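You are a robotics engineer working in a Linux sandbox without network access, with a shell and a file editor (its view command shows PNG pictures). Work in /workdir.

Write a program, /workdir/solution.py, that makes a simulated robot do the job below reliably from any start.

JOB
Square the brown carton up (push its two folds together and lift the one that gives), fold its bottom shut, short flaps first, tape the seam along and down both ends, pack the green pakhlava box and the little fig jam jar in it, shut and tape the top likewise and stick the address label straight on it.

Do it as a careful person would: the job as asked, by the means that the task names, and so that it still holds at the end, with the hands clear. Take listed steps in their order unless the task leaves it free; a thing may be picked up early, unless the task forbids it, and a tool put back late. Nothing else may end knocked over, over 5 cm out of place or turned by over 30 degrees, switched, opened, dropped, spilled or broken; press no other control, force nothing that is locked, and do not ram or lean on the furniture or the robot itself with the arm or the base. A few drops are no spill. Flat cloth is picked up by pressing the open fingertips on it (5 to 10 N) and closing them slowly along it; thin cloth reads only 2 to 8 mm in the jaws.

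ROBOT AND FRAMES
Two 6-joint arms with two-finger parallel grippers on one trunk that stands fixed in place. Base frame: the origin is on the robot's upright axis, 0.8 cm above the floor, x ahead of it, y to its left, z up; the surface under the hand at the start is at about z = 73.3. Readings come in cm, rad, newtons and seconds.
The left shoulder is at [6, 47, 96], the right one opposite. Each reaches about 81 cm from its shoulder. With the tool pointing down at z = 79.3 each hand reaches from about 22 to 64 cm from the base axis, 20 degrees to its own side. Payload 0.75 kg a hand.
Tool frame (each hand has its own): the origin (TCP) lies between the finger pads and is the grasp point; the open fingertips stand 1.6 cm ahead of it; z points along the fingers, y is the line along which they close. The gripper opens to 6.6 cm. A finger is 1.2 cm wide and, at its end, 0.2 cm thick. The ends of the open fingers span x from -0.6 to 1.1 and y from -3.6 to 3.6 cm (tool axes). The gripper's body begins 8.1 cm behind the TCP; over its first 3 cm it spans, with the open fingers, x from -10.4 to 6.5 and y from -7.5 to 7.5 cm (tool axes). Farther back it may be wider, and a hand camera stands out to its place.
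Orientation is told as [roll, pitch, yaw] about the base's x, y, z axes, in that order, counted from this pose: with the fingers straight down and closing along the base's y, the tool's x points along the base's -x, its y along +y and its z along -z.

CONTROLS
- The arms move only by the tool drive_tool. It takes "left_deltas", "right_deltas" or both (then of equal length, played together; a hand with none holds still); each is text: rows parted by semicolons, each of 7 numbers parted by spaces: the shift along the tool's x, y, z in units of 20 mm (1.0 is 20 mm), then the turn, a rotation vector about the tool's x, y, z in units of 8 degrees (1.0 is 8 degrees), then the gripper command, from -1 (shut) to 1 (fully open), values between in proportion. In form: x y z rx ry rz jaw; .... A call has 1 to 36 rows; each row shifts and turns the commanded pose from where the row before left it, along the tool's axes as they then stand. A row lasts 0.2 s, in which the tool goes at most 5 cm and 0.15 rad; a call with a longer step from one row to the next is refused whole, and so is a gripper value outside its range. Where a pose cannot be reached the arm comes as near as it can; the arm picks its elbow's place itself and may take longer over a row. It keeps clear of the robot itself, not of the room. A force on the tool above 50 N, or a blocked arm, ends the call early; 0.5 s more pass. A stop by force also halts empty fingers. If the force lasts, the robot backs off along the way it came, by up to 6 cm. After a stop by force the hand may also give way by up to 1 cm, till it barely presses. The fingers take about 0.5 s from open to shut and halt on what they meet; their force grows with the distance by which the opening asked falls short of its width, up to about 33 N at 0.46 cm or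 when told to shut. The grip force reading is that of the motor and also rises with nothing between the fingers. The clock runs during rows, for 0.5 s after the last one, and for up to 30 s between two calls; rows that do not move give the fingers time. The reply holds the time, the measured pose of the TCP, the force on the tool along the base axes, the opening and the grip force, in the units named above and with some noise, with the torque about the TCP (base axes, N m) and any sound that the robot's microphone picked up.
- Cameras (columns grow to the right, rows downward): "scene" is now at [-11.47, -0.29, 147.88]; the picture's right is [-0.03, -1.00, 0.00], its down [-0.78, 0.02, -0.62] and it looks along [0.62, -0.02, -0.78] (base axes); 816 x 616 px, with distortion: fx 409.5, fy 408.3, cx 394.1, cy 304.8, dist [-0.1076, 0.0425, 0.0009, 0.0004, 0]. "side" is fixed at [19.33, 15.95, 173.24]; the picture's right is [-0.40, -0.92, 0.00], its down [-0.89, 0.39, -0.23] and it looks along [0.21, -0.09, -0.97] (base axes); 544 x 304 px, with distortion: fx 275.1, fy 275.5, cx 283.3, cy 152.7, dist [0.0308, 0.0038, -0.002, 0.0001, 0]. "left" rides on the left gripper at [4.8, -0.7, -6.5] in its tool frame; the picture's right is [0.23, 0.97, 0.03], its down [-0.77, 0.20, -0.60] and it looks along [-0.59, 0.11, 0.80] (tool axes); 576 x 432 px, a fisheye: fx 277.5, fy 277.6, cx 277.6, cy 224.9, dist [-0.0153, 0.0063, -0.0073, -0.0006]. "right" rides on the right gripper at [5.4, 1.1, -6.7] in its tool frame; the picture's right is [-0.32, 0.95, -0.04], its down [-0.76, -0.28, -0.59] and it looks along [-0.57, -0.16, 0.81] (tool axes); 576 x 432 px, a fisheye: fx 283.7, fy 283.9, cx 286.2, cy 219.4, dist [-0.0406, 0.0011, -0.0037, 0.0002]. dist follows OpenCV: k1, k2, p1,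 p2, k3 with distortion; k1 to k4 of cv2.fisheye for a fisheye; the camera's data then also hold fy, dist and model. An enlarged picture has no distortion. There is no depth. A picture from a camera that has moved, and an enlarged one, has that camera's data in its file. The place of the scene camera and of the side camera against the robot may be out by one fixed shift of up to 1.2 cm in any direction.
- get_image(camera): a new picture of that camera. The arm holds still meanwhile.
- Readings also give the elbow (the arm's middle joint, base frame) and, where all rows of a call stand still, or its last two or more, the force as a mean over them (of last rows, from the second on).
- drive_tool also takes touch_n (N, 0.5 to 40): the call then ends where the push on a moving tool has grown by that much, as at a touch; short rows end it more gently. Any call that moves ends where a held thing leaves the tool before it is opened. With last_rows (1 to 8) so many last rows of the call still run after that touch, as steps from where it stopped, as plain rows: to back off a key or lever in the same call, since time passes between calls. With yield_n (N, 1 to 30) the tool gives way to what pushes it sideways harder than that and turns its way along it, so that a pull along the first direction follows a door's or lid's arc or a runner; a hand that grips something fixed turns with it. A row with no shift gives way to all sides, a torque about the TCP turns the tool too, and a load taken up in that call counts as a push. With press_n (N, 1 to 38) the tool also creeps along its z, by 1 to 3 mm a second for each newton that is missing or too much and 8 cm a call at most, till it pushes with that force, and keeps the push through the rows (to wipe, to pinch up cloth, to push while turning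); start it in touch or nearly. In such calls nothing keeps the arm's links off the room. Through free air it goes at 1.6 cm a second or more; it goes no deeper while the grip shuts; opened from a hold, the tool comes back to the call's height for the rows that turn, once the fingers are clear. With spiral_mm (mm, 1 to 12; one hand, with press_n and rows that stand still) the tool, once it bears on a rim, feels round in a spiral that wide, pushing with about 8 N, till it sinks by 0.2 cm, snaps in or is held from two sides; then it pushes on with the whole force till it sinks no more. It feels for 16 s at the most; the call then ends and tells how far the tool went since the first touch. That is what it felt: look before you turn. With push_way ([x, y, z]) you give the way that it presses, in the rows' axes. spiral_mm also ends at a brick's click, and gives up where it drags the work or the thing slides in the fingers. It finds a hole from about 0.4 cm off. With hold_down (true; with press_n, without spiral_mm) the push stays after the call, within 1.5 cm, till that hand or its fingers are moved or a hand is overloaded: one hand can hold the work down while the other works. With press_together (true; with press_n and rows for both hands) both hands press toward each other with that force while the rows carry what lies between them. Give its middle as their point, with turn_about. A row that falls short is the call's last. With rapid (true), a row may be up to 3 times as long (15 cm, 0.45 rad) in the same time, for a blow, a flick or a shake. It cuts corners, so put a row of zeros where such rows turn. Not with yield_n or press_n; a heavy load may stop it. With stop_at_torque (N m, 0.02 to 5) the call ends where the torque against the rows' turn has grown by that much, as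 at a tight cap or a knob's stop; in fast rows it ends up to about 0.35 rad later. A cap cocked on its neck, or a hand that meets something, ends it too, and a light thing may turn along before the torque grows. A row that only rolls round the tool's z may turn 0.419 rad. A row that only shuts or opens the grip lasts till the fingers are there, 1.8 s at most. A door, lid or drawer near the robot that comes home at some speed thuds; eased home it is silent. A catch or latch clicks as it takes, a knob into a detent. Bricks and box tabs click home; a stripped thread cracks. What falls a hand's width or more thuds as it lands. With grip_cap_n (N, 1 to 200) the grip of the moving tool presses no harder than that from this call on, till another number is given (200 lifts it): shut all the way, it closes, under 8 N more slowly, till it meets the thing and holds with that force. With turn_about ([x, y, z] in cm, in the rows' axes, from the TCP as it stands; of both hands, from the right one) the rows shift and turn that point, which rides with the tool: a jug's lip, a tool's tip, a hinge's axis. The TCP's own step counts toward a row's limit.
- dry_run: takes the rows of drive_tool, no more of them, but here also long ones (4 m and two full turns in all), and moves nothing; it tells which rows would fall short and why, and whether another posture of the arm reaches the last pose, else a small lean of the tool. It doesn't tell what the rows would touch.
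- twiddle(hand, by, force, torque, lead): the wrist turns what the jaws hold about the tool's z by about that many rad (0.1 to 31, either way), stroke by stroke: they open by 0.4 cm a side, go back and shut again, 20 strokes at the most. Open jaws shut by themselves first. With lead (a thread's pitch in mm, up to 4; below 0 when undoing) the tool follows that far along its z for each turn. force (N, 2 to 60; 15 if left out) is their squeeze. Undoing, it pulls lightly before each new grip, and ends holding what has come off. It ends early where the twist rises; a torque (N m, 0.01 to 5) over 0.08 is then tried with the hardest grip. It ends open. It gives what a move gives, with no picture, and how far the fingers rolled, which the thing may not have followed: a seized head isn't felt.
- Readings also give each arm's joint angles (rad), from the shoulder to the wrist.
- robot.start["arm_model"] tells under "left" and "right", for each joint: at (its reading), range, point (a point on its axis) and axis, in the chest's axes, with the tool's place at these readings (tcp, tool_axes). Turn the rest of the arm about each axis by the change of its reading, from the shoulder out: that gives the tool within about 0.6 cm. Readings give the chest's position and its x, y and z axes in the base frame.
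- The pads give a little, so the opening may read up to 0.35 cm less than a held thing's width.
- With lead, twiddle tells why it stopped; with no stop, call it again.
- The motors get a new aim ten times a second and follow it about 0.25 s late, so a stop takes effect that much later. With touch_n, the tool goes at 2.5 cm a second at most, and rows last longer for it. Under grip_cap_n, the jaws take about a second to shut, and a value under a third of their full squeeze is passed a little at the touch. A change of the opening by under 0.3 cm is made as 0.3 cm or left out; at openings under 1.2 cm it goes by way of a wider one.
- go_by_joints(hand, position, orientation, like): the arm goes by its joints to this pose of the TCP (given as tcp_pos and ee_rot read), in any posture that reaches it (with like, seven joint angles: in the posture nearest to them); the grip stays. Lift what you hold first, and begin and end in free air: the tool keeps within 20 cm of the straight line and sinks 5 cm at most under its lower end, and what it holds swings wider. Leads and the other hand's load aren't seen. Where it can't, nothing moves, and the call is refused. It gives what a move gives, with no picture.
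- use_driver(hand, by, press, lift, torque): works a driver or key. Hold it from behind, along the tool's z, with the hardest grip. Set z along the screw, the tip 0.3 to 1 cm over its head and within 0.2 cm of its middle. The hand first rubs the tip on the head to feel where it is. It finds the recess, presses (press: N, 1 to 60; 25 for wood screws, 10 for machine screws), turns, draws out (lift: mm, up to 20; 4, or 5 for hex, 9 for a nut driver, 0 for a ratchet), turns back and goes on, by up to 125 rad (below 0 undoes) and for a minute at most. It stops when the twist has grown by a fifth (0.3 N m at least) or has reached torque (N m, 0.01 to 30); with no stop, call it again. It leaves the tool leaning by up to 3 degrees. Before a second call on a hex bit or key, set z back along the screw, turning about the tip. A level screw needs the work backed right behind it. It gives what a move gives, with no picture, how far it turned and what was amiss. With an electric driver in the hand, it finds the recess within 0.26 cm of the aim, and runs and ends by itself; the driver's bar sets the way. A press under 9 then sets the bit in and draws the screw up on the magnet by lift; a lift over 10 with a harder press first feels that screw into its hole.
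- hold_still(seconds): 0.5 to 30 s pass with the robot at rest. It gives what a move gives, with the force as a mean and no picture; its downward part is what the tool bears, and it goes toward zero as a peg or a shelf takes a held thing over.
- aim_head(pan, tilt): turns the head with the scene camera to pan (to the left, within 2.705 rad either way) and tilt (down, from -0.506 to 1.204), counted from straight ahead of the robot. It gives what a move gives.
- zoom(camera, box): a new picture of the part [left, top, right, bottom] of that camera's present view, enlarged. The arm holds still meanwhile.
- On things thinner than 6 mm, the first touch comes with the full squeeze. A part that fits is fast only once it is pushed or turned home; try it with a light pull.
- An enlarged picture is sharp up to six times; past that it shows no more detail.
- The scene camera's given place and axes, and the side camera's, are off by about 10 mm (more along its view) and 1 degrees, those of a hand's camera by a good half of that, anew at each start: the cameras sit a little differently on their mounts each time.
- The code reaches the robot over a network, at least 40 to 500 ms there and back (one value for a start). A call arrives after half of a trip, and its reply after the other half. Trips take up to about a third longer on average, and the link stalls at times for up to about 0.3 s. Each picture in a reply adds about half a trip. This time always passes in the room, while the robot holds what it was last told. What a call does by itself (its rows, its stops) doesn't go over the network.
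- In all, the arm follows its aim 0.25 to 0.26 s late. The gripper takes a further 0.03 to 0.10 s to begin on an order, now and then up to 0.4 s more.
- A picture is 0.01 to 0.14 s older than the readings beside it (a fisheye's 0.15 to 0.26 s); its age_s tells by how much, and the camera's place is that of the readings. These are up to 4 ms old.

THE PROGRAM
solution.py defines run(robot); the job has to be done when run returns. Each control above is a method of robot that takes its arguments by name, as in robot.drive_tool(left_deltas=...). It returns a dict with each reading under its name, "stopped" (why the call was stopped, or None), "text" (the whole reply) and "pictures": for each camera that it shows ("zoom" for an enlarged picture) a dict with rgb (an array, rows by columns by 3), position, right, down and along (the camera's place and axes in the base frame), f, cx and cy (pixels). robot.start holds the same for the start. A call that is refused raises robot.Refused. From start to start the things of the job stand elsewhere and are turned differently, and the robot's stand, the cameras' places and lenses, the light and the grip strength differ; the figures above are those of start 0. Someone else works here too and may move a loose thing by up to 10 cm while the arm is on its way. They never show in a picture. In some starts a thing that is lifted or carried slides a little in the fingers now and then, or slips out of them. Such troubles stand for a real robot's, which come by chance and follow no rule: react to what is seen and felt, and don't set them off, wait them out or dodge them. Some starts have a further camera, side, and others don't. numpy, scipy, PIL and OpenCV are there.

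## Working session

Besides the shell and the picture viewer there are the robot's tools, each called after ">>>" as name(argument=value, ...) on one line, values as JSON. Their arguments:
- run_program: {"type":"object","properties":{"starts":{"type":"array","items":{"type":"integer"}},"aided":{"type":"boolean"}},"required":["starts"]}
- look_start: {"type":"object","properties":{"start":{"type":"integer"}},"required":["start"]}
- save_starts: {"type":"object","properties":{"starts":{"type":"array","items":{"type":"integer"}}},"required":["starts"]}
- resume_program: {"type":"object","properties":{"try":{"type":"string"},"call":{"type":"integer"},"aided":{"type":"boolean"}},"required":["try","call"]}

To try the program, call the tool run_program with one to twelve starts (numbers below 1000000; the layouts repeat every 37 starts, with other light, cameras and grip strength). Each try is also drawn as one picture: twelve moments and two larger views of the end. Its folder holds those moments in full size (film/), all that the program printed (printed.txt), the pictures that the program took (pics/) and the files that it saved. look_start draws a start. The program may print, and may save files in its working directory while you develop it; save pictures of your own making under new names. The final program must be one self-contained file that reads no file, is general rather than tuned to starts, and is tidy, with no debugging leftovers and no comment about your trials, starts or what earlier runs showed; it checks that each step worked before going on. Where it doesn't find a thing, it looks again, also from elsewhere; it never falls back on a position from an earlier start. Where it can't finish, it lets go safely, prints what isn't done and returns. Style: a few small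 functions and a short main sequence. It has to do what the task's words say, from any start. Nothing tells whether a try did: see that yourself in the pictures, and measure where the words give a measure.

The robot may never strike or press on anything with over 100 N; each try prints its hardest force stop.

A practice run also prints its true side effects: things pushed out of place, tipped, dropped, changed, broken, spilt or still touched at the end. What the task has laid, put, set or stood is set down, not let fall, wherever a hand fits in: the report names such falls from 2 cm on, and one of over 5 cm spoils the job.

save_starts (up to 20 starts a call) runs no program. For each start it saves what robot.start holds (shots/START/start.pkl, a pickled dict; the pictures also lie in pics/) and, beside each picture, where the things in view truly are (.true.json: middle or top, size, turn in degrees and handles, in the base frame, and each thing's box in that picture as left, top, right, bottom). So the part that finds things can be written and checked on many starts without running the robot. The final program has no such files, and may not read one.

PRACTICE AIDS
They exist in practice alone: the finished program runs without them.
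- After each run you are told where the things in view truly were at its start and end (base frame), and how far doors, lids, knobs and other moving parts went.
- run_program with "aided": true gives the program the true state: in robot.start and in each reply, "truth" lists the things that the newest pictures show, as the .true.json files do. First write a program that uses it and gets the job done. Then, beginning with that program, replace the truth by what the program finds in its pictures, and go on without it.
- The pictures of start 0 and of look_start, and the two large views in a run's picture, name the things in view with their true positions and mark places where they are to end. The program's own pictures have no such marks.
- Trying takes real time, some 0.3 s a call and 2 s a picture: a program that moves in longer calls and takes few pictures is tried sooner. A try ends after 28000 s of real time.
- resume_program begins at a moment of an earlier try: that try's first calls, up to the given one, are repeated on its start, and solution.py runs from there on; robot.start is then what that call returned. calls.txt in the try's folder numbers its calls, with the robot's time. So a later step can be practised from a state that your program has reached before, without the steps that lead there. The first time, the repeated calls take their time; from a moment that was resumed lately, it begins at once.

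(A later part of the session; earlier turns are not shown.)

```bash
cd /workdir && cat src/c_things.py src/d_vision.py
```

```text
# ------------------------------------------------------------------ the things of the job

BOX, JAR, GUN, LABEL, CARTON = "green pakhlava box", "little fig jam jar", "red tape gun", "address label", "brown carton"
SIZES = {BOX: (12, 5.5, 3.35), JAR: (4.5, 4.5, 5), GUN: (30.7, 12.5, 5.8), LABEL: (7.6, 11.4, 0)}  # the jar's is its lid's width
LONG, SHORT, WALL, FLAP, CARD = 22, 15, 10.1, 7.7, 0.4  # the carton's inner sizes
END, SIDE, FOLD = LONG / 2 + CARD, SHORT / 2 + CARD, (LONG + SHORT) / 2
BOTTOM_NEAR, BOTTOM_UP, TOP_NEAR, TOP_UP = range(1, 5)  # the carton's stances, a quarter turn apart
MIDDLE_HEIGHT = {BOTTOM_NEAR: SIDE, BOTTOM_UP: WALL / 2 + FLAP + 0.1, TOP_NEAR: SIDE, TOP_UP: WALL / 2 + 0.2}
BOTTOM, TOP = range(2)
SHORT_FLAPS, LONG_FLAPS = slice(0, 2), slice(2, 4)  # of an end's left, right, far and near flap
ROLLER = shift(14.15, -5.05, 2.9)  # in the frame of the gun as it lies, x from its handle forward
GUN_PARTS = [Block(shift(-8.9, -1.75), (13, 2.4, 4.7)), Block(shift(3.55, 0.65), (11, 7.5, 5.8)),
             Block(shift(3.55, 0.65), (7.5, 11, 5.8)), Block(shift(12, -3.5), (7, 6, 5.8))]
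GUN_BALLS = np.array([(-13.5, -1.75, 2.9, 2.2), (-9.5, -1.75, 2.9, 2.2), (13.5, -4.3, 2.9, 2.9)]
                     + [(3.55 + 3 * cos(angle), 0.65 + 3 * sin(angle), 2.9, 2.9) for angle in range(0, 360, 60)])
# The red handle and hub, then the roll and the roller with the blade.
GUN_OUTLINE = [corners((12.7, 1.9, 3.2)) + (-8.95, -1.8, 1.3), drum(3.7, 5.3, 5.4) + (3.55, 0.65, 0),
               drum(5.5, 0.5, 5.3) + (3.55, 0.65, 0), np.vstack([drum(1.2, 0.5, 5.3) + (14.15, -5.05, 0), drum(0.1, 0.5, 5.3) + (12.5, -2.7, 0)])]
GUN_PLATE = [(-4, -3.6, 0), (-4, 2.1, 0), (6.6, 2, 0), (14.6, -5.1, 0), (13.9, -6.1, 0)]
GUN_ON_EDGE = shift(z=4.4) @ spin(Y, -6.5) @ spin(X, 90)  # from the line on the table over which its plate then stands
FEEDER = Block(shift(0, 2.6, -7.5), (12, 11.8, 7.5))  # in the frame of the label
FEEDER_OUTLINE = corners((11.7, 10.8, 7.5)) + (0, 3, -7.5)


def carton_parts(stance, angle, flaps):
    """The corners of the carton's body and of each flap, from the table under its middle; angle is that between its walls."""
    lean, depth = SHORT / 2 * cos(angle), SHORT / 2 * sin(angle)
    middle = shift(z=depth + CARD if stance % 2 else MIDDLE_HEIGHT[stance]) @ spin(X, -90 * stance)
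    walls = middle @ spot([-LONG / 2, LONG / 2, -lean, lean], [0, 0, depth, -depth], 0, [270 - angle, 90 - angle, 90, -90])
    sheets = np.array([corners((CARD, width, 1)) + (CARD / 2, 0, 0) for width in (SHORT, SHORT, LONG, LONG)])
    parts = [np.vstack(carried(walls, (sheets - (0, 0, 0.5)) * (1, 1, WALL)))]
    for end, angles in ((-1, flaps[BOTTOM, [0, 1, 3, 2]]), (1, flaps[TOP])):
        hinges = walls @ shift(z=end * (WALL / 2 - np.array([CARD, CARD, 0, 0]))) @ spin(Y, -end * angles)
        parts += list(carried(hinges, sheets * (1, 0.96, end * FLAP)))
    return parts


class Job:
    """The robot and all that is known of the work."""

    def __init__(self, robot):
        self.robot, self.arms = robot, Arms(robot)
        self.table = 74  # to within a cm or two, until it is measured
        self.grey = self.edge = None  # the table's colour and near edge
        self.lens, self.mount = None, np.eye(4)  # the scene camera, and its true place against the stated one
        self.things, self.limits = {}, []
        self.carton, self.stance, self.angle, self.flaps = None, BOTTOM_NEAR, 2, np.zeros((2, 4))
        self.work_spot = self.pack_spot = self.gun_home = None
        self.failures = 0  # of the present step

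    @property
    def rim(self):
        """The carton's frame at the upper edge of its walls."""
        return self.carton @ shift(z=MIDDLE_HEIGHT[self.stance] + WALL / 2)

    @property
    def flat(self):
        """The frame that the lying carton would have if it sank flat."""
        return self.carton @ shift(SHORT / 2 * (1 - cos(self.angle)))

    @property
    def upper_end(self):
        return TOP if self.stance == TOP_UP else BOTTOM

    @property
    def upper_flaps(self):
        return self.flaps[self.upper_end]

    def blocks(self, *names):
        found = []
        for name in names:
            if name == CARTON and self.carton is not None:
                extent = abs(np.vstack(carton_parts(self.stance, self.angle, self.flaps))).max(0)
                found.append(Block(self.carton, extent * (2, 2, 1)))
            elif name in self.things:
                thing = self.things[name]
                parts = {GUN: GUN_PARTS, LABEL: [FEEDER, Block(shift(), thing.size)]}.get(name, [Block(shift(), thing.size)])
                found += [Block(thing.frame @ part.frame, part.size) for part in parts]
        return found

    def travel(self, ways):
        room = [Block(shift(), (300, 300, self.table)), PLATFORM, *BODY, *self.limits]
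        self.arms.travel(ways, room + self.blocks(CARTON, *self.things))

    def park(self, *hands):
        self.travel({hand: Way(aim(42, 34 * SIDES[hand] - 4, self.table + 32, -20 * SIDES[hand], 45)) for hand in hands or HANDS})


# ------------------------------------------------------------------ pictures

Picture = namedtuple("Picture", "rgb frame focus centre grey")  # grey: the table's colour
# Colours: the least and the most hue, saturation and brightness, all against the table's.
BROWN, RED = ((20, 0.17, -1.3), (85, 0.62, 0.4)), ((-35, 0.5, -1.2), (30, 3, 0.7))
GREEN, YELLOW = ((110, 0.25, -1.7), (180, 3, 0.4)), ((63, 0.55, -1), (100, 3, 0.6))
DARK, WARM = ((-180, 0, -5), (180, 0.5, -0.38)), ((-35, 0.22, -1.2), (85, 3, 0.7))
FINGER = np.array([(side * x, y, -depth) for depth, x, thickness in ((0, 0.5, 0.1), (0.3, 0.6, 0.11), (5.7, 2.4, 1.9))
                   for side in (-1, 1) for y in (0, thickness)])


def camera_frame(shot):
    return np.vstack([np.transpose([shot[key] for key in ("right", "down", "along", "position")]), [0, 0, 0, 1]])


def blur(image, sigma):
    return cv2.GaussianBlur(np.float32(image), (0, 0), sigma)


def look(job, point, half):
    """An enlarged picture from the scene camera, about 2 * half wide at the point."""
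    lens, (x, y, depth) = job.lens, carried(inv(camera_frame(job.lens) @ job.mount), [point])[0]
    middle = np.array([x, y]) / depth * lens["f"] * (1 + lens["dist"][0] * (x * x + y * y) / depth ** 2)
    size = np.array(lens["rgb"].shape[1::-1]) - 1
    reach = np.minimum(half * lens["f"] / depth * np.array([1, 0.75]), size / 2)
    middle = np.clip(middle + (lens["cx"], lens["cy"]), reach, size - reach)
    shot = job.robot.zoom(camera="scene", box=[int(edge) for edge in (*middle - reach, *middle + reach)])["pictures"]["zoom"]
    return Picture(blur(shot["rgb"], 1), camera_frame(shot) @ job.mount, shot["f"], (shot["cx"], shot["cy"]), job.grey)


def look_at(job, name):
    frame, size = job.blocks(CARTON)[0] if name == CARTON else job.things[name]
    return look(job, place(frame @ shift(z=size[Z] / 2)), 19 if max(size) < 20 else 32)


def overview(job):
    return look(job, (45, -10, job.table), 72)


def look_by_hand(job, hand):
    """An enlarged picture from a hand's camera, whose place is corrected by where the fingertips show."""
    arm, shot = job.arms[hand], job.robot.zoom(camera=hand, box=[96, 16, 480, 304])["pictures"]["zoom"]
    rgb, frame = blur(shot["rgb"], 1), arm.at @ TIPS_TO_TCP @ inv(arm.tcp(arm.measured)) @ camera_frame(shot)
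    picture, errors = Picture(rgb, frame, shot["f"], (shot["cx"], shot["cy"]), table_colour(rgb)), []
    for tip, pixel in see_fingertips(picture, arm, 25):
        known, ray = place(arm.at @ shift(*tip) - frame), rays(picture, pixel)
        errors.append(known - ray * (known @ ray) / (ray @ ray))
    return picture._replace(frame=shift(*np.mean(errors, 0)) @ frame) if errors else picture


def seen_from(frame, picture):
    return picture._replace(frame=inv(frame) @ picture.frame)


def project(picture, points):
    view = (np.asarray(points) - place(picture.frame)) @ picture.frame[:3, :3]
    return view[..., :2] / np.maximum(view[..., 2:], 1) * picture.focus + picture.centre


def rays(picture, pixels):
    return np.insert((pixels - np.array(picture.centre)) / picture.focus, 2, 1, axis=-1) @ picture.frame[:3, :3].T


def level_with(picture, pixel, height):
    """The point at that height which the pixel shows."""
    ray = rays(picture, pixel)
    return place(picture.frame) + ray * (height - place(picture.frame)[Z]) / ray[Z]


def colours_at(picture, xs, ys, zs):
    pixels = np.clip(project(picture, np.column_stack(grid(xs, ys, zs))), 0, np.array(picture.rgb.shape[1::-1]) - 1)
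    return picture.rgb[tuple(np.int32(pixels).T[::-1])]


def table_colour(colours):
    return np.median(colours[colours.min(-1) >= np.median(colours.min(-1))], 0)


def tints(picture):
    red, green, blue = np.moveaxis(np.log((picture.rgb + 4) / (picture.grey + 4)), -1, 0)
    return np.dstack([atan(green - blue, red - green), np.hypot(green - blue, red - green), np.max([red, green, blue], 0)])


def evidence(job, picture, colour):
    """1 where the picture shows the colour, -1 where it is plain, and near 0 where the colour could be hidden."""
    tint = tints(picture)
    plain = (tint[..., 1] < 0.17) * np.interp(tint[..., 2], [-0.9, -0.5], [0, 1])
    across = np.cross(place(job.edge - picture.frame), job.edge[:3, Y])
    over_table = rays(picture, np.dstack(np.indices(plain.shape)[::-1])) @ across > 0
    return np.float32(np.where(cv2.inRange(tint, *np.array(colour)) * over_table, 1, -np.maximum(plain, 0.1)))


def silhouette(picture, parts, holes=()):
    """Where the picture would show these convex parts."""
    canvas = np.zeros(picture.rgb.shape[:2], np.float32)
    for i, part in enumerate([*parts, *holes]):
        cv2.fillConvexPoly(canvas, cv2.convexHull(np.int32(project(picture, part) * 16)), float(i < len(parts)), shift=4)
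    return canvas


def match(image, shape, pixel, offset, size, sigma, reach):
    """How far the shape's outline around the pixel is shifted in the image, and its contrast there."""
    edges = cv2.getRectSubPix(blur(shape, sigma) - blur(shape, 2 * sigma), (size, size), pixel.tolist())
    edges *= np.outer(np.hanning(size), np.hanning(size)) ** 0.5
    edges /= np.where(edges > 0, edges[edges > 0].sum(), -edges[edges < 0].sum()) + 1e-3
    contrast = cv2.matchTemplate(cv2.getRectSubPix(image, (size + 2 * reach,) * 2, (pixel + offset).tolist()), edges, cv2.TM_CCORR)
    return offset + np.subtract(cv2.minMaxLoc(contrast)[3], reach), contrast.max()


def best_fit(signs, shape_for, spans):
    """The changes, each within its span, with which the shape best covers the evidence."""
    def cost(shares):
        return 100 * shares @ shares - np.sum(shape_for(*shares * spans) * signs)

    return spans * differential_evolution(cost, [(-1, 1)] * len(spans), x0=np.zeros(len(spans)), popsize=6, maxiter=40,
                                          recombination=0.9, tol=0, polish=False, seed=0).x


def see_fingertips(picture, arm, reach):
    """Each open fingertip that shows clearly within so many pixels of its place: that place in the hand, and its pixel."""
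    dark = -np.log(np.clip(picture.rgb.max(2), 60, 130))
    fingers = silhouette(seen_from(arm.at, picture), [(FINGER + (0, arm.opening / 2, 0)) * (1, side, 1) for side in (-1, 1)])
    rough, _ = match(dark, fingers, project(picture, place(arm.at)), 0, 341, 4, reach)
    for tip in np.array([(0, side * (arm.opening / 2 + 0.05), 0) for side in (-1, 1)]):
        pixel = project(picture, place(arm.at @ shift(*tip)))
        offset, contrast = match(dark, fingers, pixel, rough, 51, 1, 22)
        if contrast > 0.25:
            yield tip, pixel + offset


# ------------------------------------------------------------------ finding things

# outline: gives the parts that have the thing's colour, and the holes in them, for values near one of the guesses
Model = namedtuple("Model", "name frame outline guesses spans")
# The colour that tells a thing (the label by its feeder), how far to either side its turn is sought, and the least contrast.
LOOKS = {CARTON: (BROWN, 45, 0.7), GUN: (RED, 180, 0.68), BOX: (GREEN, 90, 1), JAR: (YELLOW, 0, 1), LABEL: (DARK, 60, 1)}


def carton_model(job, stance):
    def outline(angle, *upper_flaps):
        flaps = job.flaps.copy()
        flaps[job.upper_end] = upper_flaps
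        return carton_parts(stance, max(angle, 2), flaps), []

    angles = range(2, 91, 22) if stance == BOTTOM_NEAR else [job.angle]
    spans = [15 * (job.flaps[BOTTOM].min() < 30)] + [0 if stance % 2 else 14] * 4
    return Model(CARTON, job.carton, outline, [(angle, *job.upper_flaps) for angle in angles], spans)


def thing_model(job, name, leeway):
    def outline(width, height):
        size = job.things[name].size * (width, width, height)
        if name == LABEL:
            return [FEEDER_OUTLINE], [corners(size)]
        return {GUN: GUN_OUTLINE[:2], BOX: [corners(size)], JAR: [drum(0.5, 0.79, 1.12) * size[X]]}[name], []

    return Model(name, job.things[name].frame, outline, [(1, 1)], [leeway, leeway * (name == BOX)])


def locate(job, picture, model):
    """Seeks a thing all over the picture. Returns the contrast along its outline, its frame and the outline's values."""
    def shape(frame, values):
        return silhouette(seen_from(frame, picture), *model.outline(*values))

    def at_pixel(turn, values):
        middle = np.vstack(model.outline(*values)[0]).mean(0)
        height = job.table + middle[Z] + FEEDER.size[Z] * (model.name == LABEL)
        return spot(*level_with(picture, pixel, height), yaw_of(model.frame) + turn) @ shift(*-middle), values

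    def changed(x, y, yaw, *changes):
        return rough[0] @ spot(x, y, 0, yaw), np.add(rough[1], changes)

    colour, turns, _ = LOOKS[model.name]
    signs, pixel = evidence(job, picture, colour), np.array(picture.rgb.shape[1::-1]) / 2
    options = [(turn, values) for turn in range(-turns, turns + 1, 15) for values in model.guesses]
    for reach in (380, 50):
        scale = picture.focus / max(norm(place(at_pixel(*options[0])[0] - picture.frame)), 10)
        found = [(*match(signs, shape(*at_pixel(*option)), pixel, 0, 701, 0.6 * scale, reach), option) for option in options]
        offset, _, option = max(found, key=lambda result: result[1] - abs(result[2][0]) / 1500)
        pixel = pixel + offset
    rough = at_pixel(*option)
    frame, values = changed(*best_fit(signs, lambda *changes: shape(*changed(*changes)), [1.5, 1.5, min(turns, 14), *model.spans]))
    return match(signs, shape(frame, values), pixel, 0, 901, 0.2 * scale, 0)[1], frame, values


def views(job, model):
    """Pictures in which to seek a thing: as the arms stand, with the arms out of the way, and from a hand above it."""
    hand = LEFT if place(model.frame)[Y] > 0 else RIGHT
    yield look_at(job, model.name)
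    if model.name in (BOX, JAR) and norm(place(job.arms[hand].at - model.frame)) < 20:
        yield look_by_hand(job, hand)
    job.park()
    yield overview(job)
    job.travel({hand: Way(spot(*place(model.frame), -25 * SIDES[hand]) @ aim(-9, 0, 20, 0, 90), WIDE_OPEN)})
    yield look_by_hand(job, hand)


def find(job, name, leeway=0):
    """Takes note of where the thing now is and returns its frame; leeway is how much its size may be out by."""
    model = carton_model(job, job.stance) if name == CARTON else thing_model(job, name, leeway)
    for picture in views(job, model):
        contrast, frame, values = locate(job, picture, model)
        if contrast > LOOKS[name][2]:
            if name == CARTON:
                job.carton, job.angle = frame, max(values[0], 2)
            else:
                job.things[name] = Block(frame, job.things[name].size * values[[0, 0, 1]])
            return frame
    raise Trouble(f"the {name} is not to be seen")


def find_stance(job, *stances):
    picture = look_at(job, CARTON)
    job.stance = max(stances, key=lambda stance: locate(job, picture, carton_model(job, stance))[0])
    find(job, CARTON)


def find_table(job):
    """Takes note of the table's colour and its near edge."""
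    def edge(x, yaw):
        return spot(26 + x, -5, job.table, yaw)

    def top(x, yaw):
        return silhouette(picture, [[*carried(edge(x, yaw), [(0, -45, 0), (0, 45, 0)]), (50, -50, job.table), (50, 40, job.table)]])

    picture = overview(job)
    job.grey = table_colour(colours_at(picture, np.arange(33, 67), np.arange(-60, 50), job.table))
    job.edge = edge(*best_fit(np.sign(tints(picture._replace(grey=job.grey))[..., 2] + 0.45), top, [11, 12]))


def find_gun_on_edge(job):
    """The frame on the table under the tape gun if it stands on its edge, else None."""
    handle, hub, plate = (carried(GUN_ON_EDGE, part) for part in (GUN_OUTLINE[0], GUN_OUTLINE[1] - (0, 0, 5), GUN_PLATE))
    lying = thing_model(job, GUN, 0)
    for picture in views(job, lying):
        flat = locate(job, picture, lying)[0]
        upright, frame, _ = locate(job, picture, lying._replace(outline=lambda *_: ([handle, hub], [plate])))
        if max(flat, upright) > LOOKS[GUN][2]:
            return frame if upright > flat else None
    raise Trouble(f"the {GUN} is not to be seen")


def find_gun_in_hand(job, slide, droop):
    """Takes note of how the gun has slid and drooped between the pads, by that much at most."""
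    def slid(x, z, turn):
        return arm.at @ shift(x, 0, z - 1.5) @ spin(Y, turn) @ shift(z=1.5) @ inv(arm.load.grip)

    def shape(*changes):
        return silhouette(seen_from(slid(*changes), picture), GUN_OUTLINE)

    arm = job.arms[RIGHT]
    picture = look(job, place(slid(0, 0, 0)), 23)
    arm.load = arm.load._replace(grip=inv(slid(*best_fit(evidence(job, picture, WARM), shape, [slide, slide, droop]))) @ arm.at)


# ------------------------------------------------------------------ checking the work


def confirm_flaps(job, which, angle):
    """Takes note of the angle that upper flaps were bent to, unless one of them still shows where it stood."""
    before = job.flaps.copy()
    job.upper_flaps[which] = angle
    find(job, CARTON)
    picture = look_at(job, CARTON)
    signs, picture = evidence(job, picture, BROWN), seen_from(job.carton, picture)
    covered = silhouette(picture, carton_parts(job.stance, job.angle, job.flaps))
    for part in carton_parts(job.stance, job.angle, before):
        if np.sum(signs[silhouette(picture, [part]) > covered] - 0.5) > 400:
            job.flaps = before
            raise Trouble("a flap did not stay as it was bent")


def clear_view(job):
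    """A picture of the carton with the arms out of the way."""
    job.park()
    find(job, CARTON)
    return look_at(job, CARTON)


def is_spread(job):
    picture = clear_view(job)
    spread, upright = (silhouette(seen_from(job.carton, picture), carton_parts(job.stance, job.angle, flaps))
                       for flaps in (job.flaps, np.maximum(job.flaps, 0)))
    return np.sum((spread - upright) * evidence(job, picture, BROWN)) > 0


def is_packed(job, name):
    picture = clear_view(job)
    opening = silhouette(seen_from(job.rim, picture), [corners((LONG, SHORT, 0))])
    return blur(opening * evidence(job, picture, LOOKS[name][0]) > 0, 10).max() > 0.45


def shows_tape(picture, xs, zs):
    """Whether the seam's line is redder there than the card to either side of it."""
    near, middle, far = (np.log(np.median(colours_at(picture, xs, y + np.linspace(-0.8, 0.8, 9), zs), 0) + 4) for y in (-4.8, 0, 4.8))
    return (middle - (near + far) / 2) @ (2, -1, 0) > 0.08


def check_tape(job):
    """The scene camera sees the seam and the left end wall, the right hand's camera the right one."""
    job.park(LEFT)
    find(job, CARTON)
    scene = seen_from(job.rim, look_at(job, CARTON))
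    job.travel({RIGHT: Way(job.rim @ aim(END + 7, -5, 1, 130, 22, -90), WIDE_OPEN)})
    if not all(shows_tape(scene, (x - 1, x, x + 1), 0.2) for x in (-8, 0, 8)):
        raise Trouble("the tape does not cover the seam")
    ends = {-END: scene, END: seen_from(job.rim, look_by_hand(job, RIGHT))}
    if not all(shows_tape(picture, x, (z - 0.3, z, z + 0.3)) for x, picture in ends.items() for z in (-1.5, -3)):
        raise Trouble("the tape does not run down both ends")


def feeder_is_bare(job):
    picture = look_at(job, LABEL)
    bed = silhouette(seen_from(job.things[LABEL].frame, picture), [corners((6, 2, 0)) - (0, 0.8, 0)])
    return np.average(evidence(job, picture, DARK), weights=bed) > -0.4


def check_label(job, seat):
    def shape(x, y, yaw):
        return silhouette(seen_from(seat @ spot(x, y, 0, yaw), picture), [corners(SIZES[LABEL])])

    picture = clear_view(job)
    picture = seen_from(job.rim, picture)
    card = np.median(colours_at(picture, range(-8, 9), (-4.5, -5.5), 0), 0)
    white = np.sign(picture.rgb - 1.3 * card)[..., 2] * silhouette(picture, [corners((2 * END, 2 * SIDE, CARD))])
    x, y, yaw = best_fit(white, shape, [4, 4, 30])
    if np.average(white, weights=shape(x, y, yaw)) < 0.4:
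        raise Trouble("the label does not lie on the carton")
    if abs(yaw) > 8:
        raise Trouble("the label is askew")
```

```bash
cd /workdir && sed -n 1,370p src/e_steps.py
```

```text
# ------------------------------------------------------------------ where the hands go, in the things' own frames
# k is 1 for the left hand or the far side and -1 for the right hand or the near side.

DOWN = np.array([0, 0, -1])
AJAR = 3.5
POISED = 95  # the lean of the end walls at which a push from above just holds them against their spring
SHOWN_POSES = [(20, 11, 106, 120, 5, 20), (18, 7, 112, 95, 45, 10), (25, 5, 107, 40, 0, 70), (31, 8, 93, 20, 0, 25),
               (41, 14, 89, 90, 30, 15), (39, 7, 89, 100, 50, 45), (32, 6, 89, 105, 55, 20), (27, 11, 91, 145, 65, 25)]
GUN_GRIP = aim(-3.2, -1.8, 1, 0, 75, 180)
LABEL_SEAT, LABEL_PINCH = spot(0, 2.4, CARD, -90), spot(-2.2, -4.4, 0, 60)  # the pinch's x points to the far corner
LABEL_LAYING = LABEL_SEAT @ LABEL_PINCH @ shift([4, 2.5, 0.8, 0], 0, [9, 4.5, 1.8, 0.4]) @ spin(Y, [-18, -14, -6, 0]) @ inv(LABEL_PINCH)
SEATS = {BOX: shift(-3.5, 0, 2 * CARD), JAR: shift(7, 0, 2 * CARD)}


def inward(k, x, y, z, dip):
    return aim(x, y, z, 90 - 90 * k, dip)


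def padded_tip(k, x, y, z, dip):
    """The lower fingertip of an open hand, which meets the work with its pad and so does not slip."""
    return aim(x, y, z, 90 - 90 * k, dip, -90 * k) @ shift(y=-k * AJAR / 2)


def above(poses, height):
    """The poses, led by one that much over the first."""
    poses = np.reshape(poses, (-1, 4, 4))
    return np.concatenate([shift(z=height) @ poses[:1], poses])


def pair(frame, poses_of, jaw=None):
    return {hand: Way(frame @ poses_of(k), jaw) for hand, k in SIDES.items()}


def at_fold(k, x, z, dip=None):
    """The left hand meets its fold with the upper corner of its fingertips, the right one with a pad."""
    dip = 66 + 4 * k if dip is None else dip
    return aim(x, 0, z, 0, dip) @ shift(0.5) if k > 0 else padded_tip(k, x, 0, z, dip)


def on_tube(k, angle):
    """A hand on top of the lying carton, whose end walls lean at that angle."""
    return inward(k, SHORT * cos(angle) - 7 * k + 0.3, 0, SHORT * sin(angle) + 1.1, 47)


def at_end_wall(k, yaw, turned, gap=0):
    """Shut fingertips on an end wall; only a nearly level hand touches it with its pads."""
    return aim(-k * (END + gap), 0, 0, 90 - 90 * k - np.clip(yaw + 77, -17, 17), 11, k * (45 - turned))


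def at_short_flap(k, angle):
    return padded_tip(k, k * (6 * sin(angle) - END), -1.5 * k, 6 * cos(angle) - 0.2, 52)


def at_long_flap(k, angle):
    return inward(k, -5.5 - k / 2, k * (SIDE + 0.2 - 5.8 * sin(angle)), 0.6 + 5.8 * cos(angle), 50)


def inside_long_flap(k, angle):
    return inward(k, -4.5, k * (SHORT / 2 - 0.2 - 5.8 * sin(angle)), 5.8 * cos(angle), 54)


def pinching_long_flap(k, angle, back=0):
    return shift(0, k * SHORT / 2) @ spin(X, k * np.asarray(angle)) @ aim(-7.8, k * CARD / 2, 4.8, 0, 22) @ shift(z=-np.asarray(back))


def on_short_flaps(y):
    """The way of the open right hand down to where it has a finger on each short flap."""
    return shift([-0.5, -5.8, -5.8], y, [11.5, 4.8, -1]) @ spin(X, 11) @ aim(0, 0, 0, 180, 67, 90) @ shift(y=-3.6)


ON_SEAM, BESIDE_SEAM = aim(-7, 0, 0.6, 0, 44), aim(-6.5, 5.2, 0.6, -42, 40, -65) @ shift(y=2.5)
# The roller's way, from the rim: x, z, the gun's forward lean, and the push along x and z.
TAPE_START = [(17, 2, -15, 0, 0), (14.8, -4.1, -32, 0, 0), (12.6, -4.1, -32, -4, 0)]
TAPE_UP = [(12.6, -4.1, -32, -7, 0)] * 2 + [(12.6, -1.2, -32, -7, 0)]
TAPE_ON = [(12.6, -0.2, -32, -6.5, 0), (12.2, 1, -30, -5, -1), (9, 1.3, -24, -3.5, -8), (4, 1.3, -15, -2, -8)]
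TAPE_ALONG = [(3, 1.3, -13, -2, -8), (-9.5, 1.3, 24, -2, -8), (-11, 0.3, 30, -2, -5), (-14.2, -0.3, 35, -1, -3),
              (-14, -1.7, 38, 0, 0), (-12.6, -1.7, 40, 4.5, -1)]
TAPE_DOWN = [(-12.6, -2, 40, 6, -1), (-12.6, -3.7, 39, 6, -1)]
TAPE_CUT = [(-12.6, -3.8, 14, 5, 0), (-12.6, -3.8, 6, 6, 0), (-12.6, -3.8, -2, 7, 0), (-22, -2, -15, 0, 0), (-25, 0, -28, 0, 0)]
TAPE_OFF = [(-15.5, -3, 0, 0, 0), (-15.5, 6, -20, 0, 0), (0, 8, -10, 0, 0)]


def gun_at(stations):
    x, z, lean = np.transpose(stations)[:3]
    return shift(x, 0, z) @ spin(X, 90) @ spin(Z, lean - 60) @ inv(ROLLER)


def on_label(x, y, height):
    return shift(*place(LABEL_SEAT)) @ aim(x, y, np.add(height, 0.2), 130, 65)


def item_grip(name, size):
    return aim(0.3, 0, size[Z] - 1.7, 0, 87) if name == BOX else aim(0.5, 0, size[Z] - 1.7, 0, 63)


# ------------------------------------------------------------------ choosing among places


def room(hand, frames, poses, blocks=(), jaw=0):
    """For each frame, the least reach or clearance that the hand has to spare at the poses in it."""
    poses = frames[:, None] @ poses
    reach = postures(hand, poses)[1].max(0)
    return (np.minimum(reach, clearance(balls_at(poses, hand_balls(jaw)), blocks)) if blocks else reach).min(1)


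def roomiest(*rooms):
    return np.exp(-np.array(rooms)).sum(0).argmin()


def tumbling(hand, frames):
    """For each of the carton's frames, the hand's lowest poses in turning it over."""
    return frames[:, None] @ shift(z=SIDE - 0.5) @ at_end_wall(SIDES[hand], yaw_of(frames)[:, None], *grid((0, 90), (0, 2.5)))


def tumbling_room(hand, frames, blocks):
    return room(hand, shift()[None], tumbling(hand, frames), [PLATFORM, *blocks])


def best_drift(job):
    """How far the carton should slide to the right as it opens, for both hands to get at it afterward."""
    drifts, blocks = np.arange(0, 13), job.blocks(*job.things)
    tubes = job.flat @ shift(drifts - SHORT / 2)
    return drifts[roomiest(*(tumbling_room(hand, tubes, blocks) for hand in HANDS), 7 - drifts / 4,
                           room(LEFT, tubes, [*at_fold(1, -END, [1, 3.5], np.array([70, 36])), on_tube(1, POISED)], blocks))]


def choose_spots(job):
    """Finds where the carton can stand so that both hands manage every step, and where to pack it."""
    x, y, yaw, nearer = grid(np.arange(34, 47, 1.5), np.arange(-24, -3, 2), np.arange(-68, -49, 3), np.arange(0, 15, 2))
    spots, items = spot(x, y, job.table, yaw), job.blocks(BOX, JAR, LABEL)
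    packs = spots @ shift(-nearer)
    rooms = [place(inv(job.edge) @ spots)[:, X] - 7, place(inv(job.edge) @ packs)[:, X] - 3]
    for stance in (BOTTOM_UP, TOP_UP):
        rims = spots @ shift(z=MIDDLE_HEIGHT[stance] + WALL / 2)
        rooms += [room(LEFT, rims, [BESIDE_SEAM, shift(z=4) @ at_long_flap(1, 10), at_short_flap(1, 110)]),
                  room(RIGHT, rims, [shift(z=1) @ at_short_flap(-1, -20), at_long_flap(-1, 20)]) + 1,
                  room(RIGHT, rims, gun_at(TAPE_ALONG[3:]) @ GUN_GRIP) - 3, room(RIGHT, rims, gun_at(TAPE_DOWN) @ GUN_GRIP, [PLATFORM])]
    outline = np.array([(a * END, b * SIDE, 3, 0) for a, b in zip(*grid((-1, -0.5, 0.5, 1), (-1, -0.5, 0, 0.5, 1)))])
    rooms += [tumbling_room(LEFT, spots, items), tumbling_room(RIGHT, spots, []),
              tumbling_room(RIGHT, spots, job.blocks(GUN)) + 3, clearance(balls_at(spots, outline), job.blocks(GUN)),
              clearance(balls_at(packs, outline), [PLATFORM, *items]), 7 - nearer / 3,
              room(LEFT, packs, [SEATS[name] @ item_grip(name, job.things[name].size) for name in (BOX, JAR)])]
    best = roomiest(*rooms)
    job.work_spot, job.pack_spot = spots[best], packs[best]


# ------------------------------------------------------------------ the steps


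def rise(job, height, *hands, back=0):
    job.arms.glide({hand: Way(shift(z=height) @ job.arms[hand].at @ shift(z=-back)) for hand in hands or HANDS}, speed=10)


def close_in(job, name, ways_for):
    """Takes the hands to the start of their ways at a thing, following it if it has been moved meanwhile."""
    frame = find(job, name)
    for _ in range(4):
        ways = ways_for(frame)
        job.travel(ways)
        before, reached, frame = frame, [arm.joints for arm in job.arms.values()], find(job, name)
        change = difference(frame, before)
        if norm(change[:3]) < 1.2 and norm(change[3:]) < 6:
            if not np.allclose(reached, [arm.joints for arm in job.arms.values()]):
                job.travel(ways)
            return {hand: way._replace(poses=frame @ inv(before) @ way.poses) for hand, way in ways.items()}
    raise Trouble(f"the {name} does not stay in its place")


def calibrate(job):
    """Finds from pictures of the fingertips how the camera truly sits and what the joints' readings are out by."""
    def unpack(errors):
        camera, *zeros = np.split(errors * np.array([1.5] * 6 + [1, 0.15, 0.15, 2.5, 2.5, 2.5] * 2), 3)
        return moved(np.eye(4), camera), dict(zip(HANDS, zeros))

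    def misses(errors):
        mount, zeros = unpack(errors)
        pixels = np.ravel([project(picture._replace(frame=picture.frame @ mount), place(links(hand, joints + zeros[hand])[2] @ shift(*tip))) - pixel
                           for picture, hand, joints, tip, pixel in sightings])
        return np.concatenate([pixels / (16 + pixels ** 2) ** 0.25, errors])

    sightings = []
    for x, y, z, bearing, dip, roll in SHOWN_POSES:
        job.travel(pair(shift(0, 4 * (job.failures % 3) - 10), lambda k: aim(x, k * y, z, -k * bearing, dip, k * roll), WIDE_OPEN))
        for hand, arm in job.arms.items():
            picture = look(job, place(arm.at), 14)
            sightings += [(picture, hand, arm.measured, *seen) for seen in see_fingertips(picture, arm, 170)]
    fit = least_squares(misses, np.zeros(18))
    if (abs(fit.fun[:-18]) < 2).sum() < 32:
        raise Trouble("the fingertips were not seen well enough")
    job.mount, zeros = unpack(fit.x)
    for hand, arm in job.arms.items():
        arm.zeros = zeros[hand]


def get_ready(job):
    job.arms.call("aim_head", pan=-0.1, tilt=0.9)
    job.lens = job.robot.get_image(camera="scene")["pictures"]["scene"]
    job.limits = [Block(shift(), (300, 300, job.table + 10)), Block(shift(90), (62, 300, 115))]
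    job.park()
    calibrate(job)


def feel_table(job):
    """Lowers the left hand beside the flat carton until the table holds it up."""
    beside = job.carton @ at_fold(1, -FOLD - 2, 0.35)
    job.travel({LEFT: Way(above(beside, 8), 0)})
    for height in np.arange(2, -3, -0.6):
        job.arms.move(LEFT, shift(z=height) @ beside, push=6 * DOWN, speed=4)
        reached = place(job.arms[LEFT].at - beside)[Z]
        if reached > height:
            job.table += reached
            return rise(job, 8, LEFT)
    raise Trouble("the table is not to be felt")


def survey(job):
    """Finds the table and the things on it, and plans where to work."""
    job.park()
    find_table(job)
    job.carton = spot(45, -10, job.table, -80)
    for name, y, yaw in ((BOX, 25, 0), (JAR, 25, 0), (LABEL, 25, -90), (GUN, -45, 0)):  # where to begin looking
        job.things[name] = Block(spot(45, y, job.table, yaw), np.array(SIZES[name]))
        find(job, name, 0.12)
    behind = shift(*place(find(job, CARTON))) @ shift(23, 12)
    job.limits = [Block(behind @ spin(Y, 35) @ shift(15), (30, 56, 34))]  # the leaflet leans there
    feel_table(job)
    job.park()
    for name in (CARTON, *SIZES):
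        find(job, name, 0.08)
    choose_spots(job)


def open_carton(job):
    """Pushes the flat carton's folds together and lifts the one that gives, until the walls are past upright."""
    def contact(hand):
        return place(inv(flat) @ arms[hand].at @ (shift(-0.5) if hand == LEFT else shift(y=-arms[hand].opening / 2)))

    def at_lifted_fold(foot, angles, dip):
        return flat @ at_fold(-1, foot + LONG + SHORT * cos(angles), floor[RIGHT][Z] + CARD + hover + trim + SHORT * sin(angles), dip)

    def open_to(angles, forces, speed):
        foot = floor[LEFT][X] + np.interp(angles, [62, 66], [0, drift])
        diagonal = np.column_stack([LONG + SHORT * cos(angles), np.zeros(len(angles)), SHORT * sin(angles)])
        push = diagonal @ flat[:3, :3].T * (forces / norm(diagonal, axis=1))[:, None]
        height = np.interp(angles, [60, 62, 80, POISED], [0, 0.6, 0.8, 3.2])
        left = flat @ at_fold(1, foot - height / 4, floor[LEFT][Z] + height, np.interp(angles, [66, POISED], [70, 36]))
        right = at_lifted_fold(foot, angles, np.interp(angles, [25, 60], [62, 50]))
        arms.glide({LEFT: Way(left, np.interp(angles, [60, 64], [0, 3]), push * (0.9, 0.9, 0) + np.outer(np.less(angles, 60), 5 * DOWN)),
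                    RIGHT: Way(right, AJAR, np.outer(np.interp(angles, [80, 92], [0, 18]), DOWN) - push)}, speed)
        return norm(contact(RIGHT) - contact(LEFT))

    arms, trim, hover = job.arms, 0, (0, 0.15, -0.15, 0.3, 0)[job.failures]
    ways = close_in(job, CARTON, lambda _: {
        hand: Way(job.flat @ at_fold(k, -k * (FOLD + 1), [8, 1.2, 0.2 + 0.15 * k]), AJAR * (k < 0), np.outer([0, 0, 6], DOWN))
        for hand, k in SIDES.items()})
    flat, drift = job.flat, best_drift(job) + 1
    if job.angle < 9:
        arms.glide(ways, speed=4)
        floor, angle = {hand: contact(hand) for hand in HANDS}, 30
        arms.move(RIGHT, flat @ at_fold(-1, [FOLD + 1, floor[LEFT][X] + 2 * FOLD], floor[RIGHT][Z] + 0.8 + hover), speed=3)
        for force in (7, 15):
            open_to([2, 2], [force - 4, force], 3)
            trim -= 0.7 * (place(arms[RIGHT].at - arms[RIGHT].pose)[Z] + trim)
        squeezed, opened = open_to([7], [15], 1.5), open_to([15, 25], [15, 15], 3)
        if not 0.35 < squeezed - opened < 1.8 or opened < 34.5:
            open_to([2], [8], 6)
            raise Trouble("the carton did not open")
    else:  # the fold is up already: one finger presses it down to where the other meets it
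        arms.glide({LEFT: ways[LEFT]}, speed=4)
        floor, angle = {LEFT: contact(LEFT), RIGHT: contact(LEFT) + 0.3 * DOWN}, min(0.85 * job.angle, 58)
        onto_fold = {RIGHT: Way(above(at_lifted_fold(floor[LEFT][X] + np.array([2.7, -0.6]), angle, 84), 4))}
        job.travel(onto_fold)
        arms.glide(onto_fold, speed=4)
    angles = np.linspace(angle, 60, 5)
    open_to(angles, np.interp(angles, [25, 37, 60], [15, 8, 3]), 6)
    open_to([62, 66, 80, 92, POISED], [3, 3, 3, 2, 1.5], 6)
    lag = sum(k * place(arms[hand].pose - arms[hand].at) @ flat[:3, X] for hand, k in SIDES.items())
    open_to([POISED + 4 * np.clip(lag, -0.5, 1.2)], 1.5, 3)
    job.carton, job.angle = flat @ shift(contact(LEFT)[X] + END + 0.3), 90


def bend_past_square(job):
    """The left hand holds the carton up while the right one moves from the fold onto it, to lean it the other way."""
    arms, tube = job.arms, job.carton
    arms.move(LEFT, tube @ [*at_fold(1, [-END - 2, -END - 6], [4.5, 19], 38), *above(on_tube(1, POISED), 3)],
              push=np.outer([0, 0, 0, 14], DOWN), speed=12)
    arms.move(RIGHT, [arms[RIGHT].at @ shift(z=-5), *tube @ above(on_tube(-1, POISED), 3)], AJAR + 1.5, np.outer([0, 0, 5], DOWN))
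    arms.glide({LEFT: Way(arms[LEFT].pose @ shift(z=[0, 0, -9]), push=np.outer([10, 4, 0], DOWN)), RIGHT: Way(arms[RIGHT].pose, push=14 * DOWN)})
    arms.move(RIGHT, tube @ on_tube(-1, [112, 124, 135]), push=np.outer([12, 9, 6], DOWN), speed=6)
    arms.wait(15)
    arms.move(RIGHT, tube @ on_tube(-1, [124, 112, 100, 90]), speed=4)
    rise(job, 0, RIGHT, back=8)


def square_up(job):
    find(job, CARTON)
    if job.angle < 76:
        open_carton(job)
        bend_past_square(job)
        find(job, CARTON)
    if job.angle < 76:
        raise Trouble("the carton did not stay square")


def tumble(job, quarters):
    """Lifts the carton by its end walls, turns it over by a quarter, or not at all, and sets it down on the work spot."""
    def clamp(frames, turned, gap, force):
        return {hand: Way(frames @ shift(0, -k * skew * sin(turned), -k * skew * cos(turned))
                          @ at_end_wall(k, yaw_of(frames), turned + rolled[hand], gap), 0, k * force * frames[..., :3, X])
                for hand, k in SIDES.items()}

    def best_roll(hand):
        rolls, ends = np.arange(-15, 46, 15), np.array([job.carton @ shift(*before), goal])
        poses = ends @ at_end_wall(SIDES[hand], yaw_of(ends), rolls[:, None] + turned[[0, -1]], 2.5)
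        return rolls[roomiest(room(hand, shift()[None], poses, [PLATFORM, *job.blocks(*job.things)]), 3 - abs(rolls) / 30)]

    arms = job.arms
    skew, offset = (0.6, 0) if job.stance == BOTTOM_NEAR else (0, 2.45)  # a skew grip keeps an open tube square
    before, after = (place(shift(z=MIDDLE_HEIGHT[stance]) @ spin(X, -90 * stance) @ shift(z=offset))
                     for stance in (job.stance, job.stance + quarters))
    parts = np.linspace(0, 1, 7)
    turned, goal = 90 * quarters * parts, job.work_spot @ shift(z=after[Z] - 1)
    rolled = {hand: best_roll(hand) for hand in HANDS}
    close_in(job, CARTON, lambda carton: clamp(carton @ shift(*before) @ shift(z=[5, 5, 5]), turned[::3], 3, 0))
    start = job.carton @ shift(*before)
    arms.glide(clamp(start, 0, 2, 0), speed=10)
    arms.glide(clamp(start @ shift(z=[0, 0]), 0, np.array([0.3, 0]), np.array([[0], [10]])), speed=4)
    swing = np.array([moved(start, part * difference(goal, start)) for part in parts])
    place(swing)[:, Z] = job.table + before[Z] * cos(turned) + after[Z] * sin(turned) + 2
    arms.glide(clamp(swing, turned, 0, 10), speed=5)
    arms.glide(clamp(goal, turned[-1], 0, 10), speed=4)
    arms.glide(clamp(goal @ shift(z=[0.3, 6]), turned[-1], np.array([2, 3]), 0), speed=7)
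    job.carton, job.stance = job.work_spot @ shift(0, -after[Y]), job.stance + quarters


def turn_to(job, stance):
    if job.failures:
        find_stance(job, stance - 1, stance)
    if job.stance != stance:
        tumble(job, 1)
        find_stance(job, stance - 1, stance)
    if job.stance != stance:
        raise Trouble("the carton did not turn over")


def fetch_back(job):
    """Carries the carton back to the work spot if it has been moved off it."""
    offset = difference(find(job, CARTON), job.work_spot)
    if norm(offset[:3]) > 5.5 or norm(offset[3:]) > 16:
        tumble(job, 0)


def fold_short_flaps(job):
    """Both hands push at once, so that the carton stays put, and a little off the middle, which keeps it square."""
    arms = job.arms
    fetch_back(job)
    close_in(job, CARTON, lambda _: pair(job.rim, lambda k: above(at_short_flap(k, np.array([-25, 50, 110])), 4), AJAR))
    rim = job.rim
    arms.glide(pair(rim, lambda k: [shift(z=1) @ at_short_flap(k, -20), at_short_flap(k, -5)]))
    arms.insist(pair(rim, lambda k: at_short_flap(k, np.array([12, 30, 50, 70, 90, 112, 112]))))
    arms.wait(6)
    arms.glide(pair(rim, lambda k: [at_short_flap(k, 85), at_short_flap(k, 50), shift(-3 * k, 0, 7) @ at_short_flap(k, 45)]))
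    confirm_flaps(job, SHORT_FLAPS, 70)


def crease_long_flap(job, k):
    """The left hand turns a long flap in by its edge; for the first, the right hand holds the short flaps down."""
    def to_flap(_):
        ways = {LEFT: Way(job.rim @ pinching_long_flap(k, [rest, rest, 35, 75], [6, 0, 0, 0]), 5)}
        return {RIGHT: Way(job.rim @ on_short_flaps(np.interp(rest, [-15, 0], [0, 1.2])), WIDE_OPEN), **ways} if k > 0 else ways
```

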